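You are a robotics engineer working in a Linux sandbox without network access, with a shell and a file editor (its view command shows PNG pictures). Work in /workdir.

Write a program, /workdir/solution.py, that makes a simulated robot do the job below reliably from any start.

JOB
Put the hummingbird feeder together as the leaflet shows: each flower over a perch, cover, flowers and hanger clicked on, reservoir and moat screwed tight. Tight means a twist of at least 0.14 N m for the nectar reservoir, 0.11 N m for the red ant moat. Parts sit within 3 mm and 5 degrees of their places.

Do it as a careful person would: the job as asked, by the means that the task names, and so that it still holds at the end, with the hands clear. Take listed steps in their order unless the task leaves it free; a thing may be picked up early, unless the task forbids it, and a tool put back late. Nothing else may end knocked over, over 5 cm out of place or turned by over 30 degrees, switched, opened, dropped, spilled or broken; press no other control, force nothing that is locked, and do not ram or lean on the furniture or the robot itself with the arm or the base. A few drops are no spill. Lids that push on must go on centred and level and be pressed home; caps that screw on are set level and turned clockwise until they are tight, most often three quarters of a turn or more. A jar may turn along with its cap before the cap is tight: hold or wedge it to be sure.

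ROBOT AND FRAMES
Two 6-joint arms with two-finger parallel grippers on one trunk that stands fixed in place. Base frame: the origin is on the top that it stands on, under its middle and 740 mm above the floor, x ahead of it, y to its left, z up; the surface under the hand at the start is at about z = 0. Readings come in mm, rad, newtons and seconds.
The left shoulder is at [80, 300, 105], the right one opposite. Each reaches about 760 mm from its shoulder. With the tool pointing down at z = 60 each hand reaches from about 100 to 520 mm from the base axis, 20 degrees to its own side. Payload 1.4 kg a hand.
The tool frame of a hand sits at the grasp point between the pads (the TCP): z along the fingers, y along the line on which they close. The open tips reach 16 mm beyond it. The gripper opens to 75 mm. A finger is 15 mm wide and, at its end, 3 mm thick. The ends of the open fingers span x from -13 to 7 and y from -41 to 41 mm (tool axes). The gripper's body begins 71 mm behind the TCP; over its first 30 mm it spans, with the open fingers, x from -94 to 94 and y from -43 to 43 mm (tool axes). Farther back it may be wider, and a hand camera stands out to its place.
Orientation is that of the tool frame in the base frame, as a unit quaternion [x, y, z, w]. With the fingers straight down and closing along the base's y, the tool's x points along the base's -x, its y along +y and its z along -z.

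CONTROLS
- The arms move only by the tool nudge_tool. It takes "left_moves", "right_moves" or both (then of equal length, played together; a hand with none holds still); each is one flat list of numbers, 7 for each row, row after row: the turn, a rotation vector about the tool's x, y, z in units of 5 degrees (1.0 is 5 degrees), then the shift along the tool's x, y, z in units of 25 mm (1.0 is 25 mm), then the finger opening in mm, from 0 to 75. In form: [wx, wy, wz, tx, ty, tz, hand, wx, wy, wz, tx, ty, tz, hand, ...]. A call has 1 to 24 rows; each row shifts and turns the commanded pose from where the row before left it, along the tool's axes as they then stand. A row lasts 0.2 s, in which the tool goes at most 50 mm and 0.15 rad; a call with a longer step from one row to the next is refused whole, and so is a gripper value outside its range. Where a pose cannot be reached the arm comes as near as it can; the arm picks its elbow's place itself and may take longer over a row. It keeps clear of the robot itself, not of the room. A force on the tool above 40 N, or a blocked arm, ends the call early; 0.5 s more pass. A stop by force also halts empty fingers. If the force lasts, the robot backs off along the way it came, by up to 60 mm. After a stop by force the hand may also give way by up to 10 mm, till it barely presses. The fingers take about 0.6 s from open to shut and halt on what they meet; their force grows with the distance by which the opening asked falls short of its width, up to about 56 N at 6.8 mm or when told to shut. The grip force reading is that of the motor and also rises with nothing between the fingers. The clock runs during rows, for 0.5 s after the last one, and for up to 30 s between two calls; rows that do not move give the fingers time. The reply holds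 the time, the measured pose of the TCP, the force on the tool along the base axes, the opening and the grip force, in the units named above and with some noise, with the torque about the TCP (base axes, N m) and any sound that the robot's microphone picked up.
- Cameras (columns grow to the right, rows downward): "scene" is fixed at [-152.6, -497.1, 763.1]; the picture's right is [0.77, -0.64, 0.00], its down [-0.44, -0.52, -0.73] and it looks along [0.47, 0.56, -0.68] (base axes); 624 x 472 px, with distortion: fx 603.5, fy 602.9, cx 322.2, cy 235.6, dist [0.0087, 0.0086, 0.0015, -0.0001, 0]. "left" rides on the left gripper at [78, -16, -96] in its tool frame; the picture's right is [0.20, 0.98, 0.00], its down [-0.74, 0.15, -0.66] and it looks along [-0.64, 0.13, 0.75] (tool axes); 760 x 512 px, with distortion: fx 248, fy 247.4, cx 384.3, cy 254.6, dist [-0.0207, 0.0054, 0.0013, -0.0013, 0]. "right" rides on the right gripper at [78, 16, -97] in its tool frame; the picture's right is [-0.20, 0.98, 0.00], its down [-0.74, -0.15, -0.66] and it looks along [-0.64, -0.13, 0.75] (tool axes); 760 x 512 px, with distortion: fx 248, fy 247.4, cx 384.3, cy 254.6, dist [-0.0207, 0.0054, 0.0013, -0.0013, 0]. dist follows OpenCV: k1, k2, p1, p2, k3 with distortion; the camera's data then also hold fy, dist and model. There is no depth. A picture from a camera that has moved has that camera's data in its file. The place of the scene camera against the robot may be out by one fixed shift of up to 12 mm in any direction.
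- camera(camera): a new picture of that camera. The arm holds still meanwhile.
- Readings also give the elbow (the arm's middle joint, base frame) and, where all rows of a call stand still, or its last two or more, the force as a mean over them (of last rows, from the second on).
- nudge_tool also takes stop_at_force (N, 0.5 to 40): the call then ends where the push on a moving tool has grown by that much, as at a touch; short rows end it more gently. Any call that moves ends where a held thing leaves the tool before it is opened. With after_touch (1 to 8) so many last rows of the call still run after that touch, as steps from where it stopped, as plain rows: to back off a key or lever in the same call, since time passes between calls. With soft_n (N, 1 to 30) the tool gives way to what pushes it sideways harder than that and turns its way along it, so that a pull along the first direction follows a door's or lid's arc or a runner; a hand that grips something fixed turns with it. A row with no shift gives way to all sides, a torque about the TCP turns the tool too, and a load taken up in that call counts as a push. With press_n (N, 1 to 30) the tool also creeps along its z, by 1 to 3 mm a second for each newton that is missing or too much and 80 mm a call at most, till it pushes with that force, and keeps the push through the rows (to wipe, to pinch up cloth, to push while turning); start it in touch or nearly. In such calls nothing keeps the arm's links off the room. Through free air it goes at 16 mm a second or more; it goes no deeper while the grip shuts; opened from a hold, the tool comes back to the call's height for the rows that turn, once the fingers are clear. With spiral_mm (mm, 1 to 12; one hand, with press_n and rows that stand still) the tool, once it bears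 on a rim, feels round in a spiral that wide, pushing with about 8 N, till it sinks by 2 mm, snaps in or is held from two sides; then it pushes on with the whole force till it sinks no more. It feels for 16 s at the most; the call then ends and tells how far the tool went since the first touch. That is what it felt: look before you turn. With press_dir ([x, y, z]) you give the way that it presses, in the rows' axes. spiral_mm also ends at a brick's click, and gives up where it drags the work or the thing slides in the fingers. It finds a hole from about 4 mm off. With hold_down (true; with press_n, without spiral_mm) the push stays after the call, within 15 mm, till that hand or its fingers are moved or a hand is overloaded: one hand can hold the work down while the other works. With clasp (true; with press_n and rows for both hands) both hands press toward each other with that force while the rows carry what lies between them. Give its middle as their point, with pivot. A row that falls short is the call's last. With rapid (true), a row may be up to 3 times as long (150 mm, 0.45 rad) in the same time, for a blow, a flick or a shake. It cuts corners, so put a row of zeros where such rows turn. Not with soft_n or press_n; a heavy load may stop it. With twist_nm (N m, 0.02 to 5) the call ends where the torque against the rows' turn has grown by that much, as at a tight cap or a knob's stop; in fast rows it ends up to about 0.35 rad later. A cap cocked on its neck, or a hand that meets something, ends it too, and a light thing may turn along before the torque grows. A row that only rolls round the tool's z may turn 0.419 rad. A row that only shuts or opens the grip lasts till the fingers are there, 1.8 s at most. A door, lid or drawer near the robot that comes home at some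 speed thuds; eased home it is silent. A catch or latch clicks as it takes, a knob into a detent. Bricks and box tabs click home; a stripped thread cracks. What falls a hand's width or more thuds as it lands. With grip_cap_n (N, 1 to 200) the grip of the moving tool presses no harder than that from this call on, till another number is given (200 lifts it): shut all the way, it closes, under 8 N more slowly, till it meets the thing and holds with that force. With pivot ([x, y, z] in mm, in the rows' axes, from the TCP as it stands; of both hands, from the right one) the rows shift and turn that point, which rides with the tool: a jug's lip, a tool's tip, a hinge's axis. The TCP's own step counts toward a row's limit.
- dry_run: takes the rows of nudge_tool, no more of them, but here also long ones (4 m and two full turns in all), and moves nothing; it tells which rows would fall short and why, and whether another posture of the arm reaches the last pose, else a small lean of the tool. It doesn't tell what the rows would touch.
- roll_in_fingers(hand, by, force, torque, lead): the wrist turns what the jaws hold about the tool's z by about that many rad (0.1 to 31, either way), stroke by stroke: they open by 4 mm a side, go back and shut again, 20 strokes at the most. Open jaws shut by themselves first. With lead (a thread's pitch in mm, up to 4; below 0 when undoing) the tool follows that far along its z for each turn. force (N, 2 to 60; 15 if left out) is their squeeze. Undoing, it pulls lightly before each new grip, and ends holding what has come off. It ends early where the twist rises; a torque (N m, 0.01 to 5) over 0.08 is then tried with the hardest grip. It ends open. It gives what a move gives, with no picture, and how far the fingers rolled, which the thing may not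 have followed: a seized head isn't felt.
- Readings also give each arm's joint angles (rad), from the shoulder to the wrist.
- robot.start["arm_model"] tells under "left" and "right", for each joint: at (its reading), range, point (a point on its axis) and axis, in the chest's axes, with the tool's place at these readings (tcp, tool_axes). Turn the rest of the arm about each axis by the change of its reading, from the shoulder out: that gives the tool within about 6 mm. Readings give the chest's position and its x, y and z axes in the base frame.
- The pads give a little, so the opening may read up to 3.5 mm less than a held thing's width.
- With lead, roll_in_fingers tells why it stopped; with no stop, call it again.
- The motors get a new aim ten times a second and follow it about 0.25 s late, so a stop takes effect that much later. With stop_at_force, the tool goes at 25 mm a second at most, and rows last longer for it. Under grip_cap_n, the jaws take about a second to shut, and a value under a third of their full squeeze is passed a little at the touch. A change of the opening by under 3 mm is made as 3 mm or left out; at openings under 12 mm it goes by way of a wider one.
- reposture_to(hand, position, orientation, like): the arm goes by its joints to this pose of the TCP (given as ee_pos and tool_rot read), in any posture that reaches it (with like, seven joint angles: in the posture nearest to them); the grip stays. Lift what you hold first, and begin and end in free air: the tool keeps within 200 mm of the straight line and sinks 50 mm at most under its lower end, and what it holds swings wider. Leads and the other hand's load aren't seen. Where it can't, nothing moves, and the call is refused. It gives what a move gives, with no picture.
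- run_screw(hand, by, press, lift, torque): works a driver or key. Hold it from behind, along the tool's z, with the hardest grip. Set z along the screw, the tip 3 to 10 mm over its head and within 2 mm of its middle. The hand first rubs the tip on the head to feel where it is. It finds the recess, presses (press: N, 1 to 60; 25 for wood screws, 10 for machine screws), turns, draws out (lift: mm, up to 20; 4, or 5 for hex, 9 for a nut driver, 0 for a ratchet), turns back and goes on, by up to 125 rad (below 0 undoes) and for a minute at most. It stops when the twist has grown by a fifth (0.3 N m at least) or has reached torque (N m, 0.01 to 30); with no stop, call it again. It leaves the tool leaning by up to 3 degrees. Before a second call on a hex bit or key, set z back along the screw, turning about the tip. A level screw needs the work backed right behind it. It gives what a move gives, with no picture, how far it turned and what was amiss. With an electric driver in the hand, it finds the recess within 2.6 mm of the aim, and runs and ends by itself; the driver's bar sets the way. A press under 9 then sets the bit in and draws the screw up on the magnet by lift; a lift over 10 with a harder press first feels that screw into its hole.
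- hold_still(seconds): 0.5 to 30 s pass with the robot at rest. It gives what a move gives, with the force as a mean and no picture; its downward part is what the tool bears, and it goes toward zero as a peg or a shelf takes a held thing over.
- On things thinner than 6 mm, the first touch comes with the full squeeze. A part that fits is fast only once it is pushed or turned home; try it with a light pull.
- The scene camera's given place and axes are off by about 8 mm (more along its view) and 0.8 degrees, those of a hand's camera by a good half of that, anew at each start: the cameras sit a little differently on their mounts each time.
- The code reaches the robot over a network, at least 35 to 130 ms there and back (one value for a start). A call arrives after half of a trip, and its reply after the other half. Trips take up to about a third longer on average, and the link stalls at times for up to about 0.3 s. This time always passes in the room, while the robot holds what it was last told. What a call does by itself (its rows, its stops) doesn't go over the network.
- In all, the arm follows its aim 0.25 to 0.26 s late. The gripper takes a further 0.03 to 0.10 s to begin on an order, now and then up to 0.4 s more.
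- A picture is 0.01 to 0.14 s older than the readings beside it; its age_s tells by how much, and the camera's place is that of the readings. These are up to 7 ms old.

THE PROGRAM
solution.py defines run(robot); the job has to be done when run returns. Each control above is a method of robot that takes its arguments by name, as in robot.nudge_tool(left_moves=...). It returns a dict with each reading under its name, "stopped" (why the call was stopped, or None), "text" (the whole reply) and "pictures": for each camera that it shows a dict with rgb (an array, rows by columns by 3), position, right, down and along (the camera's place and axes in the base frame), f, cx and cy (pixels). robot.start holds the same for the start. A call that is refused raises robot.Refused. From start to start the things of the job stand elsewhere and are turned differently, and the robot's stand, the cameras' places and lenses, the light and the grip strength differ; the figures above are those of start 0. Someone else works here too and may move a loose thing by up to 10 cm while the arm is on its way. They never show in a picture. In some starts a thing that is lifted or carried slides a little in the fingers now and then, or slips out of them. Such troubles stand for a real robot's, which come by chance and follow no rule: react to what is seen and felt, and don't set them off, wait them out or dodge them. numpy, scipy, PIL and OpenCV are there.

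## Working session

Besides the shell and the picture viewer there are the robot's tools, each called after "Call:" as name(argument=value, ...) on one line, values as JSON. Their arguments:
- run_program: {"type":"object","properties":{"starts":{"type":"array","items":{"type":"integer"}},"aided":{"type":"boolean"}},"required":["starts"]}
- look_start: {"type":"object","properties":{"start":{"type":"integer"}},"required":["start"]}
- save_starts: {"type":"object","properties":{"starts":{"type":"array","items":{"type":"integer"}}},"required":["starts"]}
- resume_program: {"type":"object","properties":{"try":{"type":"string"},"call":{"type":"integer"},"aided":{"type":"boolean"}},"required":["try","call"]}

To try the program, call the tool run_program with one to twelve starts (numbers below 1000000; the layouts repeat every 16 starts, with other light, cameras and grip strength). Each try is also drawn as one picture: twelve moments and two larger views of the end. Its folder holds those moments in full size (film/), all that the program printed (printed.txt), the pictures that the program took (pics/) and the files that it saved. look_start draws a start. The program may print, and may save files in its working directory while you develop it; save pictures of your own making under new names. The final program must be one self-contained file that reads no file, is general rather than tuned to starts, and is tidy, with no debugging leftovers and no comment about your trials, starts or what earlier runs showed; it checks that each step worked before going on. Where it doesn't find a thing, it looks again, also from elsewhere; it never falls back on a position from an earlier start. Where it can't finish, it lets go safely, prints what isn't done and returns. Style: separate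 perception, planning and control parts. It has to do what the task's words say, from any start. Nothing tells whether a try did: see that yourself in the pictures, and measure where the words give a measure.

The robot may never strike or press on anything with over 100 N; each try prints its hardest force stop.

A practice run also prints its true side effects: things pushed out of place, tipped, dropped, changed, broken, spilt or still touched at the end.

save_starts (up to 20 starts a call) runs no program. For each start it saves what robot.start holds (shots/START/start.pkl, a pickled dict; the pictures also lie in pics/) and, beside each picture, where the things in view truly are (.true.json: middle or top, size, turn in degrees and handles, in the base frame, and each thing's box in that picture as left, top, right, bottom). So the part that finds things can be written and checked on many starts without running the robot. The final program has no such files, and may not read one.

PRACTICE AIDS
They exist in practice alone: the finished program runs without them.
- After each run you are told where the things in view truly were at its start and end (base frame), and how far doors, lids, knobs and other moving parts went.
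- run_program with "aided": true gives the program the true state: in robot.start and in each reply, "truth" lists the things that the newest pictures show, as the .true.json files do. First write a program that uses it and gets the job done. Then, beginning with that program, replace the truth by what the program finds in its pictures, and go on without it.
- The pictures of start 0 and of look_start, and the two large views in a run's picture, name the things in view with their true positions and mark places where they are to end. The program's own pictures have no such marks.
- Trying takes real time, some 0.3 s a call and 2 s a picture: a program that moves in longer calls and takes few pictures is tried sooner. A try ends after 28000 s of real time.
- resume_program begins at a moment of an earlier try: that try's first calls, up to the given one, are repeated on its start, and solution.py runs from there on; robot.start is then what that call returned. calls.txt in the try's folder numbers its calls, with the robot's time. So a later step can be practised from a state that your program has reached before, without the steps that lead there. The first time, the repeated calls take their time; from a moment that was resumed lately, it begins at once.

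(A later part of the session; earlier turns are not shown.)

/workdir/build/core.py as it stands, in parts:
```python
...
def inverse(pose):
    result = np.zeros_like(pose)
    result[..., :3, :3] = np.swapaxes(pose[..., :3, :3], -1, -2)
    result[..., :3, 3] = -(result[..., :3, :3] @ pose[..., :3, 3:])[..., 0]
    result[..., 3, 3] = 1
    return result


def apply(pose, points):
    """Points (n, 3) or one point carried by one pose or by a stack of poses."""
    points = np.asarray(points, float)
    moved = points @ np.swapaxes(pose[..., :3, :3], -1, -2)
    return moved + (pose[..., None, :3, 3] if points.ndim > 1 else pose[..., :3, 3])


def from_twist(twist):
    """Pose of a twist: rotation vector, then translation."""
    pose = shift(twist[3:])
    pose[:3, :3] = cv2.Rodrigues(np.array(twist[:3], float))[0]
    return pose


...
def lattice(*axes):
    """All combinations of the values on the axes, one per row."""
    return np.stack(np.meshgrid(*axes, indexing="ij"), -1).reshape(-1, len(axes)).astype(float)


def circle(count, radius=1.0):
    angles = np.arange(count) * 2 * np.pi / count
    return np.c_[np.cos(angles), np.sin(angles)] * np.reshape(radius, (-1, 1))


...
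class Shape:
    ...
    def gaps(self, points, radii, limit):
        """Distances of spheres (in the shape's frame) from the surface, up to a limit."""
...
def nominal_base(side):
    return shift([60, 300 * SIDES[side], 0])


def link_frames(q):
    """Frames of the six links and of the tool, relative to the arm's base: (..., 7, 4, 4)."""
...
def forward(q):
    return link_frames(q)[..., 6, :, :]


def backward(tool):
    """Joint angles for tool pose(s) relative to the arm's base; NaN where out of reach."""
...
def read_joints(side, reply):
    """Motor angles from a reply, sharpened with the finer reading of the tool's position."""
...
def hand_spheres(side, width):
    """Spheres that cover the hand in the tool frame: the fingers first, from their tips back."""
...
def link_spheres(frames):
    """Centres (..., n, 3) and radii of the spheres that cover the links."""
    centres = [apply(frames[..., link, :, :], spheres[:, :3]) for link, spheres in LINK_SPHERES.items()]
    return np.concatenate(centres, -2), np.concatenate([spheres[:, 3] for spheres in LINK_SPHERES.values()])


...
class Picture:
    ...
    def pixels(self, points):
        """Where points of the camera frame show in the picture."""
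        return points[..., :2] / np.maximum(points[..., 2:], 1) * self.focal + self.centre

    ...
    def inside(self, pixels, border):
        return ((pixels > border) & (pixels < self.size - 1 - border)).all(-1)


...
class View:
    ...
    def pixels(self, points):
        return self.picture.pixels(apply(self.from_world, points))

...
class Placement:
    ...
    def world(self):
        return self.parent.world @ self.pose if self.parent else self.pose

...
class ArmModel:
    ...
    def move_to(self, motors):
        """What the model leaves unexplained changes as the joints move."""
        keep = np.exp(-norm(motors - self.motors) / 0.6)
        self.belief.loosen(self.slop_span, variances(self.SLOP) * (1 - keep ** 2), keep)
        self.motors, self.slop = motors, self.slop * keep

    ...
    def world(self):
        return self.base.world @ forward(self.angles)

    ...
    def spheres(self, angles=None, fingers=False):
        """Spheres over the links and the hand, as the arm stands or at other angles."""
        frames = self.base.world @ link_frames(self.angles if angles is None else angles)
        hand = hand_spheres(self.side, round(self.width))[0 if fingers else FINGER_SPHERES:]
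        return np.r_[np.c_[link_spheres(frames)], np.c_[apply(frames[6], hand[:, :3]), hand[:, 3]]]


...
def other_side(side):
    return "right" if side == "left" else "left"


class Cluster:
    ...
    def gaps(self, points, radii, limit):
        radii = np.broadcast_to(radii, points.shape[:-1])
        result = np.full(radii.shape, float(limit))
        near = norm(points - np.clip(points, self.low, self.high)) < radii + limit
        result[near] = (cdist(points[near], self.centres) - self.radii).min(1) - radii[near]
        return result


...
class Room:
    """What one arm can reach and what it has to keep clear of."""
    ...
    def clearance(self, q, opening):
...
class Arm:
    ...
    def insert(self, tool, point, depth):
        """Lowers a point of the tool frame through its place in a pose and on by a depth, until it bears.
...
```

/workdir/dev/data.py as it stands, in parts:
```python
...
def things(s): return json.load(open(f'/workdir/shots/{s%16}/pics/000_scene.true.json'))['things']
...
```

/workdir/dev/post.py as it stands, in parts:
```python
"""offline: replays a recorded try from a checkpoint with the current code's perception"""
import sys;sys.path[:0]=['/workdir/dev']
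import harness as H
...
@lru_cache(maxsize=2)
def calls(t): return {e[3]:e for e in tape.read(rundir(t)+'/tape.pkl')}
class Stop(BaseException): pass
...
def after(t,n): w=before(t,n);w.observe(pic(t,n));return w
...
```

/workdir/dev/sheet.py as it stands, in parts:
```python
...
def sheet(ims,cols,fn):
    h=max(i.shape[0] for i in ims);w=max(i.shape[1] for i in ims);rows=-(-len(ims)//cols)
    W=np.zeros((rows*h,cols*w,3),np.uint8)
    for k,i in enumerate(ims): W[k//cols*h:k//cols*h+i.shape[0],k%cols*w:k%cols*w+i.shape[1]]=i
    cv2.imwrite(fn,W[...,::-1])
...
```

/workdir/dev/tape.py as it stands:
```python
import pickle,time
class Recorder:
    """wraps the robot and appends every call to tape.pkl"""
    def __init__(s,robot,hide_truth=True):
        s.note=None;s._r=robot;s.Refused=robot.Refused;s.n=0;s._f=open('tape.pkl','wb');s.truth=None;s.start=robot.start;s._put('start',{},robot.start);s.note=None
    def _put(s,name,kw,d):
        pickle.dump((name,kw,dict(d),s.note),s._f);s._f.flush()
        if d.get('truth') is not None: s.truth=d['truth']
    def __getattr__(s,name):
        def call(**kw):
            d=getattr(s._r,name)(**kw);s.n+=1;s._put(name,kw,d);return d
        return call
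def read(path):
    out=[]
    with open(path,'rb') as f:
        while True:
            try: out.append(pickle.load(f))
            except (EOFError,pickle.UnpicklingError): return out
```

```bash
cd /workdir && dev/pp <<'E'
np.set_printoptions(precision=1,suppress=True,linewidth=220)
for t,ns,side in (('056_start53',(197,199,200,201,202),'left'),('056_start48',(679,680),'left')):
    c=calls(t);prev=None
    for n in ns:
        r=c[n][2];k=max(k for k in c if k<n and c[k][0]=='nudge_tool');p=read_joints(side,c[k][2]);T=forward(p)
        for row in np.array(c[n][1][side+'_moves']).reshape(-1,7): T=T@from_twist(row[:6]*ROW_UNITS)
        print(n,np.degrees(read_joints(side,r)),'asked',np.degrees(backward(T)),r[side+'_ee_pos'],(nominal_base(side)@T)[:3,3],[l for l in r['text'].split('\n') if not l.startswith(('left_','right_','chest','clock'))])
    n=ns[-1];k=max(k for k in c if k<n and c[k][0]=='camera');w=after(t,k)
    for s,m in w.arms.items(): m.move_to(read_joints(s,c[n][2]))
    rm=Room(w,side);cl=rm.clearance(np.array([w.arms[side].angles]),32);print(cl.robot,cl.things.min(),cl.table,np.degrees(w.arms['right'].motors))
    fr=rm.base@link_frames(w.arms[side].angles);S=w.arms[side].spheres(fingers=True)
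    print([cl_.gaps(S[BASE_SPHERES:,:3],S[BASE_SPHERES:,3],99).min() for cl_ in rm.clusters],[cl_.gaps(S[BASE_SPHERES:,:3],S[BASE_SPHERES:,3],99).argmin() for cl_ in rm.clusters],fr[:,:3,3])
E
```

```text
197 [-76.1  38.8  72.3  30.   32.   40. ] asked [-76.2  39.   73.   30.1  32.3  40.7] [130.8, -253.3, 78.3] [ 128.3 -249.9   71.4] ["left joints allow a turn about the tool's z of: [0.698, -0.349]"]
199 [-76.4  38.6  74.4  30.   32.   39.8] asked [-76.5  38.   74.9  30.5  32.   38.9] [126.2, -244.9, 66.9] [ 123.4 -241.    68.1] ["left hand out of reach, approached as far as the arm can: row 2 (row 2: the arm would meet the robot's body; short by 7.0 mm and 0.017 rad)", "left joints allow a turn about the tool's z of: [0.175, 0.0]"]
200 [-76.5  39.2  77.   25.3  31.9  39.7] asked [-76.5  40.4  78.9  22.9  32.   39.6] [126.0, -249.6, 53.9] [ 125.  -248.1   35.8] ["left hand out of reach, approached as far as the arm can: row 3 (row 3: the arm would meet the robot's body; short by 5.0 mm and 0.0 rad)", "left joints allow a turn about the tool's z of: [0.0, -2.793]"]
201 [-76.5  39.3  77.3  24.5  31.9  39.7] asked [-76.6  40.   79.1  23.5  31.9  39.7] [126.5, -250.7, 53.1] [ 124.6 -245.6   37. ] ["left hand out of reach, approached as far as the arm can: row 1 (row 1: the arm would meet the robot's body; short by 2.0 mm and 0.0 rad)", "left joints allow a turn about the tool's z of: [0.0, -2.793]"]
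202 [-76.5  39.3  77.4  24.5  31.9  39.7] asked [-76.6  40.   79.1  23.5  31.9  39.7] [126.5, -250.8, 53.0] [ 124.6 -245.6   37. ] ["left hand out of reach, approached as far as the arm can: row 1 (row 1: the arm would meet the robot's body; short by 4.0 mm and 0.0 rad)", "left joints allow a turn about the tool's z of: [0.0, -2.793]"]
[9.7] 3.020875493505651 [18.6] [  0.4 -17.7 104.   80.8   3.6   1.5]
[np.float64(99.0), np.float64(21.675417920060625)] [np.int64(0), np.int64(80)] [[  67.   301.4  103.8]
 [  72.   282.   103.9]
 [ 111.4  117.6  306.6]
 [ 173.9 -119.1  245.9]
 [ 185.1 -158.4  184.2]
 [ 185.1 -158.4  184.2]
 [ 140.5 -229.9   34.2]]
679 [-60.5   1.4  75.4  82.9   9.1  15.4] asked [-60.4   1.6  74.9  82.9   9.9  15.9] [192.6, 36.3, 243.4] [192.2  34.  244.9] ["left joints allow a turn about the tool's z of: [1.745, -2.443]"]
680 [-66.1   2.2  93.4  67.1  14.5  34. ] asked [-72.6   3.2 113.6  53.9  20.2  50.6] [171.7, 3.3, 163.8] [123.   13.8  68.6] ['left hand out of reach, approached as far as the arm can: row 10 (row 10: the arm would meet the other arm; short by 7.0 mm and 0.035 rad)', "left joints allow a turn about the tool's z of: [1.396, 0.0]", 'the left forearm leant on something, up to 10 N']
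[9.3] 25.04363248791151 [115.6] [ 41.6  38.8  68.2  50.  -35.7 -50.4]
[np.float64(99.0), np.float64(21.348544380285915)] [np.int64(0), np.int64(19)] [[ 50.  295.3 106.6]
 [ 58.3 277.1 106.6]
 [ 61.3 268.  370.4]
 [164.4  40.6 406.2]
 [175.4  16.9 337. ]
 [175.4  16.9 337. ]
 [173.  -14.9 167.9]]
```

```bash
cd /workdir && cat > /tmp/tx.py <<'E'
import sys;sys.path.insert(0,'/workdir/dev')
from post import *
import re,collections
cnt=collections.Counter()
for d in sorted(glob.glob('/workdir/runs/0[45]*')):
    if not os.path.exists(d+'/tape.pkl'): continue
    t=os.path.basename(d)
    try: c=calls(t)
    except Exception: continue
    for n in sorted(c):
        if c[n][0]=='camera' or 'text' not in c[n][2]: continue
        for l in c[n][2]['text'].split('\n'):
            if l.startswith(('left_','right_','chest','clock')) or 'joints allow' in l or not l: continue
            k=re.sub(r'-?[\d.]+','#',l)[:110];cnt[k]+=1
            if 'leant' in l or 'meet' in l or 'touch' in l and 'first touch' not in l: print(t,n,l[:200])
for k,v in cnt.most_common(): print(v,k)
E
OMP_NUM_THREADS=1 python3 /tmp/tx.py | cut -c1-230
```

```text
052_start21 194 left hand out of reach, approached as far as the arm can: row 5 (row 5: the arm would meet the robot's body; short by 7.0 mm and 0.017 rad)
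052_start21 196 left hand out of reach, approached as far as the arm can: row 1 (row 1: the arm would meet the robot's body; short by 2.0 mm and 0.0 rad)
054_start33 86 right hand out of reach, approached as far as the arm can: row 6 (row 6: the arm would meet the other arm; short by 6.0 mm and 0.017 rad)
056_start48 680 left hand out of reach, approached as far as the arm can: row 10 (row 10: the arm would meet the other arm; short by 7.0 mm and 0.035 rad)
056_start48 680 the left forearm leant on something, up to 10 N
056_start53 199 left hand out of reach, approached as far as the arm can: row 2 (row 2: the arm would meet the robot's body; short by 7.0 mm and 0.017 rad)
056_start53 200 left hand out of reach, approached as far as the arm can: row 3 (row 3: the arm would meet the robot's body; short by 5.0 mm and 0.0 rad)
056_start53 201 left hand out of reach, approached as far as the arm can: row 1 (row 1: the arm would meet the robot's body; short by 2.0 mm and 0.0 rad)
056_start53 202 left hand out of reach, approached as far as the arm can: row 1 (row 1: the arm would meet the robot's body; short by 4.0 mm and 0.0 rad)
188 heard: snap
25 the left tool went since the first touch: [#, #, #]
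19 the right tool went since the first touch: [#, #, #]
10 stopped in row # (left hand): it sank and bears again, or is held from two sides; the commanded pose is now th
9 stopped in row # (right hand): it sank and bears again, or is held from two sides; the commanded pose is now t
7 stops so far: #, the hardest at # N
6 left hand out of reach, approached as far as the arm can: row # (row #: the arm would meet the robot's body; s
5 stopped in row # (left hand): the held thing left the tool; the commanded pose is now the measured one
3 stopped in row # (right hand): the held thing left the tool; the commanded pose is now the measured one
2 stopped in row # (right hand): the force on the tool passed its limit at # N (the readings are from after the 
2 taken
1 heard: pop
1 right hand out of reach, approached as far as the arm can: row # (row #: the arm would meet the other arm; sho
1 left hand out of reach, approached as far as the arm can: row # (row #: the arm can't take that pose from this
1 left hand out of reach, approached as far as the arm can: row # (row #: the arm would meet the other arm; shor
1 the left forearm leant on something, up to # N
1 right hand out of reach, approached as far as the arm can: row # (row #: the arm can't take that pose from thi
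```

```bash
cd /workdir && dev/pp <<'E'
np.set_printoptions(precision=0,suppress=True,linewidth=220)
def names(n):
    out=[f'L{l}.{i}' for l,s in LINK_SPHERES.items() for i in range(len(s))]
    return out+[f'f{i}' for i in range(FINGER_SPHERES)]+[f'b{i}' for i in range(n)]
N=names(40)
for t,n,side in (('052_start21',194,'left'),('052_start21',196,'left'),('056_start53',199,'left'),('056_start53',202,'left'),('054_start33',86,'right'),('056_start48',680,'left')):
    c=calls(t);r=c[n][2]
    S={}
    for s in SIDES:
        fr=nominal_base(s)@link_frames(read_joints(s,r));h=hand_spheres(s,round(r[s+'_grip_width']))
        S[s]=np.r_[np.c_[link_spheres(fr)],np.c_[apply(fr[6],h[:,:3]),h[:,3]]]
    a,b=S[side],S[other_side(side)]
    g=cdist(a[:,:3],b[:,:3])-a[:,3:]-b[:,3]
    idx=np.argsort(g.ravel())[:4]
    print(t,n,np.degrees(read_joints('left',r)),np.degrees(read_joints('right',r)))
    for k in idx: i,j=np.unravel_index(k,g.shape);print('   ',N[i],a[i],N[j],b[j],g[i,j].round(1))
E
ls runs/056_start48 runs/056_start48/pics | head -30
```

```text
052_start21 194 [-76.  36.  88.  11.  34.  34.] [  1. -17. 104.  80.   3.   0.]
    f43 [ 106. -230.   87.    8.] L0.3 [  80. -288.  105.   42.] 16.6
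    f51 [ 106. -222.  100.   11.] L0.3 [  80. -288.  105.   42.] 17.5
    f35 [ 106. -236.   75.    6.] L0.3 [  80. -288.  105.   42.] 17.6
    f57 [  96. -228.  147.   14.] L0.3 [  80. -288.  105.   42.] 18.4
052_start21 196 [-75.  37.  88.  11.  34.  34.] [  1. -17. 104.  80.   3.   0.]
    f57 [  98. -229.  140.   14.] L0.3 [  80. -288.  105.   42.] 15.0
    f59 [ 105. -220.  124.   14.] L0.3 [  80. -288.  105.   42.] 19.0
    f51 [ 108. -222.   93.   11.] L0.3 [  80. -288.  105.   42.] 19.6
    f43 [ 109. -229.   79.    8.] L0.3 [  80. -288.  105.   42.] 20.4
056_start53 199 [-76.  39.  74.  30.  32.  40.] [  0. -18. 104.  81.   4.   1.]
    f35 [ 105. -236.   94.    6.] L0.3 [  80. -288.  105.   42.] 11.4
    f25 [ 105. -239.   85.    4.] L0.3 [  80. -288.  105.   42.] 12.5
    f43 [ 105. -230.  106.    8.] L0.3 [  80. -288.  105.   42.] 12.8
    f15 [ 105. -241.   76.    3.] L0.3 [  80. -288.  105.   42.] 14.8
056_start53 202 [-76.  39.  77.  25.  32.  40.] [  0. -18. 104.  81.   4.   1.]
    f43 [ 105. -235.   91.    8.] L0.3 [  80. -288.  105.   42.] 10.1
    f51 [ 104. -229.  105.   11.] L0.3 [  80. -288.  105.   42.] 10.8
    f35 [ 106. -241.   80.    6.] L0.3 [  80. -288.  105.   42.] 11.7
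    f57 [  90. -237.  151.   14.] L0.3 [  80. -288.  105.   42.] 12.8
054_start33 86 [-45.  19.  94.  67.  -2. -90.] [90. 10. 60. 81. 37. 68.]
    f56 [137. 103. 398.  14.] L2.1 [186. 173. 389.  46.] 26.1
    f58 [122. 102. 385.  14.] L2.1 [186. 173. 389.  46.] 35.6
    f56 [137. 103. 398.  14.] L2.2 [212. 146. 373.  35.] 41.9
    f56 [137. 103. 398.  14.] L2.0 [156. 204. 375.  46.] 45.2
056_start48 680 [-66.   2.  93.  67.  14.  34.] [ 42.  39.  68.  50. -36. -50.]
    L3.2 [204. -27. 351.  39.] L2.1 [ 251. -130.  352.   46.] 29.0
    L3.2 [204. -27. 351.  39.] L2.2 [ 280. -105.  340.   35.] 35.4
    L3.2 [204. -27. 351.  39.] L2.3 [301. -86. 332.  35.] 41.3
    L3.2 [204. -27. 351.  39.] L2.0 [ 220. -158.  334.   46.] 49.0
runs/056_start48:
calls.txt
ck
core_used.py
film
film.png
log.txt
pics
printed.txt
solution.py
tape.pkl
ws

runs/056_start48/pics:
000_left.json
000_left.png
000_right.json
000_right.png
000_scene.json
000_scene.png
003_left.json
003_left.png
006_left.json
006_left.png
009_left.json
009_left.png
012_left.json
012_left.png
016_left.json
016_left.png
```

```bash
cd /workdir && dev/pp <<'E'
t='056_start48';c=calls(t)
def overlay(t,n,scale=1.2):
    w=after(t,n);p=pic(t,n);im=u8(cv2.resize(p.rgb,None,fx=scale,fy=scale),.6).copy();W=inverse(w.cameras[p.camera].world);cnt=0
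    for s,m in w.arms.items():
        if s==p.camera: continue
        for i,sp in enumerate(m.spheres()):
            x=apply(W,sp[:3])
            if x[2]>sp[3]*1.5:
                u=p.pixels(x);r=sp[3]/x[2]*p.focal[0]
                if p.inside(u,0): cnt+=(12<=i<25)*r
                cv2.circle(im,tuple(int(v) for v in u*scale),int(r*scale),(255,255,0) if i in(12,13) else (0,255,255) if i in (23,24) else (0,255,0),1,cv2.LINE_AA)
    return cnt,im
sc=[n for n in c if c[n][0]=='camera' and c[n][1]['camera']=='scene'];print(sc)
ims=[overlay(t,sc[0],2)[1]]
cv2.imwrite('/workdir/pics/a.png',ims[0][...,::-1])
E
```

```text
[27]
```

View /workdir/pics/a.png

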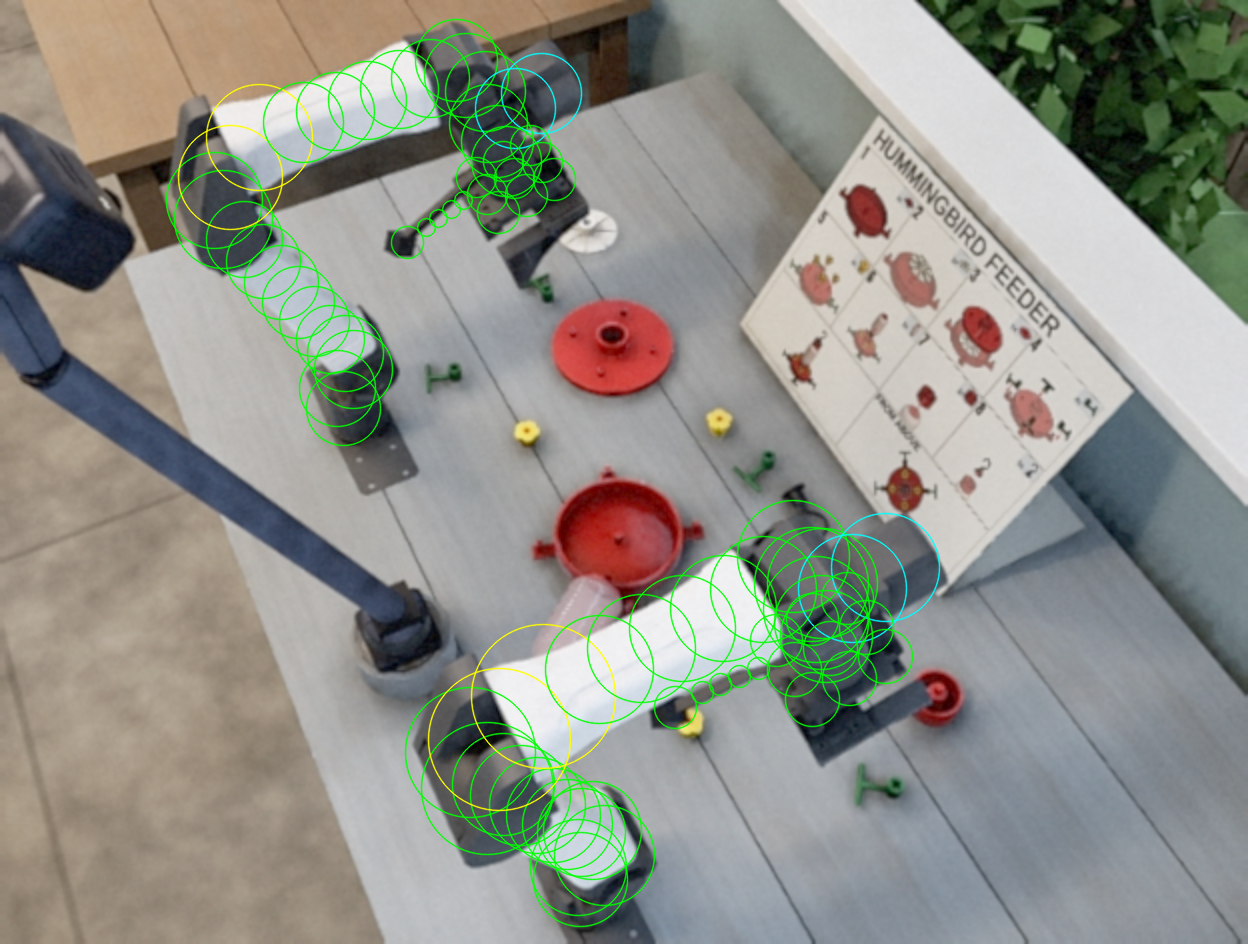

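```bash
cd /workdir && dev/pp <<'E'
t='056_start48';n=27
w=after(t,n);p=pic(t,n);W=inverse(w.cameras['scene'].world);sc=5
ims=[]
for s,m in w.arms.items():
    fr=W@m.base.world@link_frames(m.angles)
    for link,cen,pts in ((2,(-40,0,20),lattice([-90,-60,-30,0,30],[-30,30],[-30,0,30])),(3,(-40,0,74),lattice([-90,-30],[-30,30],[44,104]))):
        u=p.pixels(apply(fr[link],cen));h=60
        A=np.array([[sc,0,sc*(h-u[0])],[0,sc,sc*(h-u[1])]]);im=u8(cv2.warpAffine(p.rgb,A,(2*h*sc,2*h*sc),flags=cv2.INTER_CUBIC),.5).copy()
        for q in pts:
            v=(p.pixels(apply(fr[link],q))-u+h)*sc
            cv2.circle(im,tuple(v.astype(int).tolist()),2,(255,0,0) if q[1]<0 else (0,255,255),-1)
            if q[0]<=-60 : cv2.putText(im,f'{q[0]:.0f},{q[2]:.0f}',tuple((v+3).astype(int).tolist()),0,.4,(255,0,0) if q[1]<0 else (0,255,255))
        ims.append(im)
sheet(ims,2,'/workdir/pics/a.png')
E
```

```text
(no output)
```

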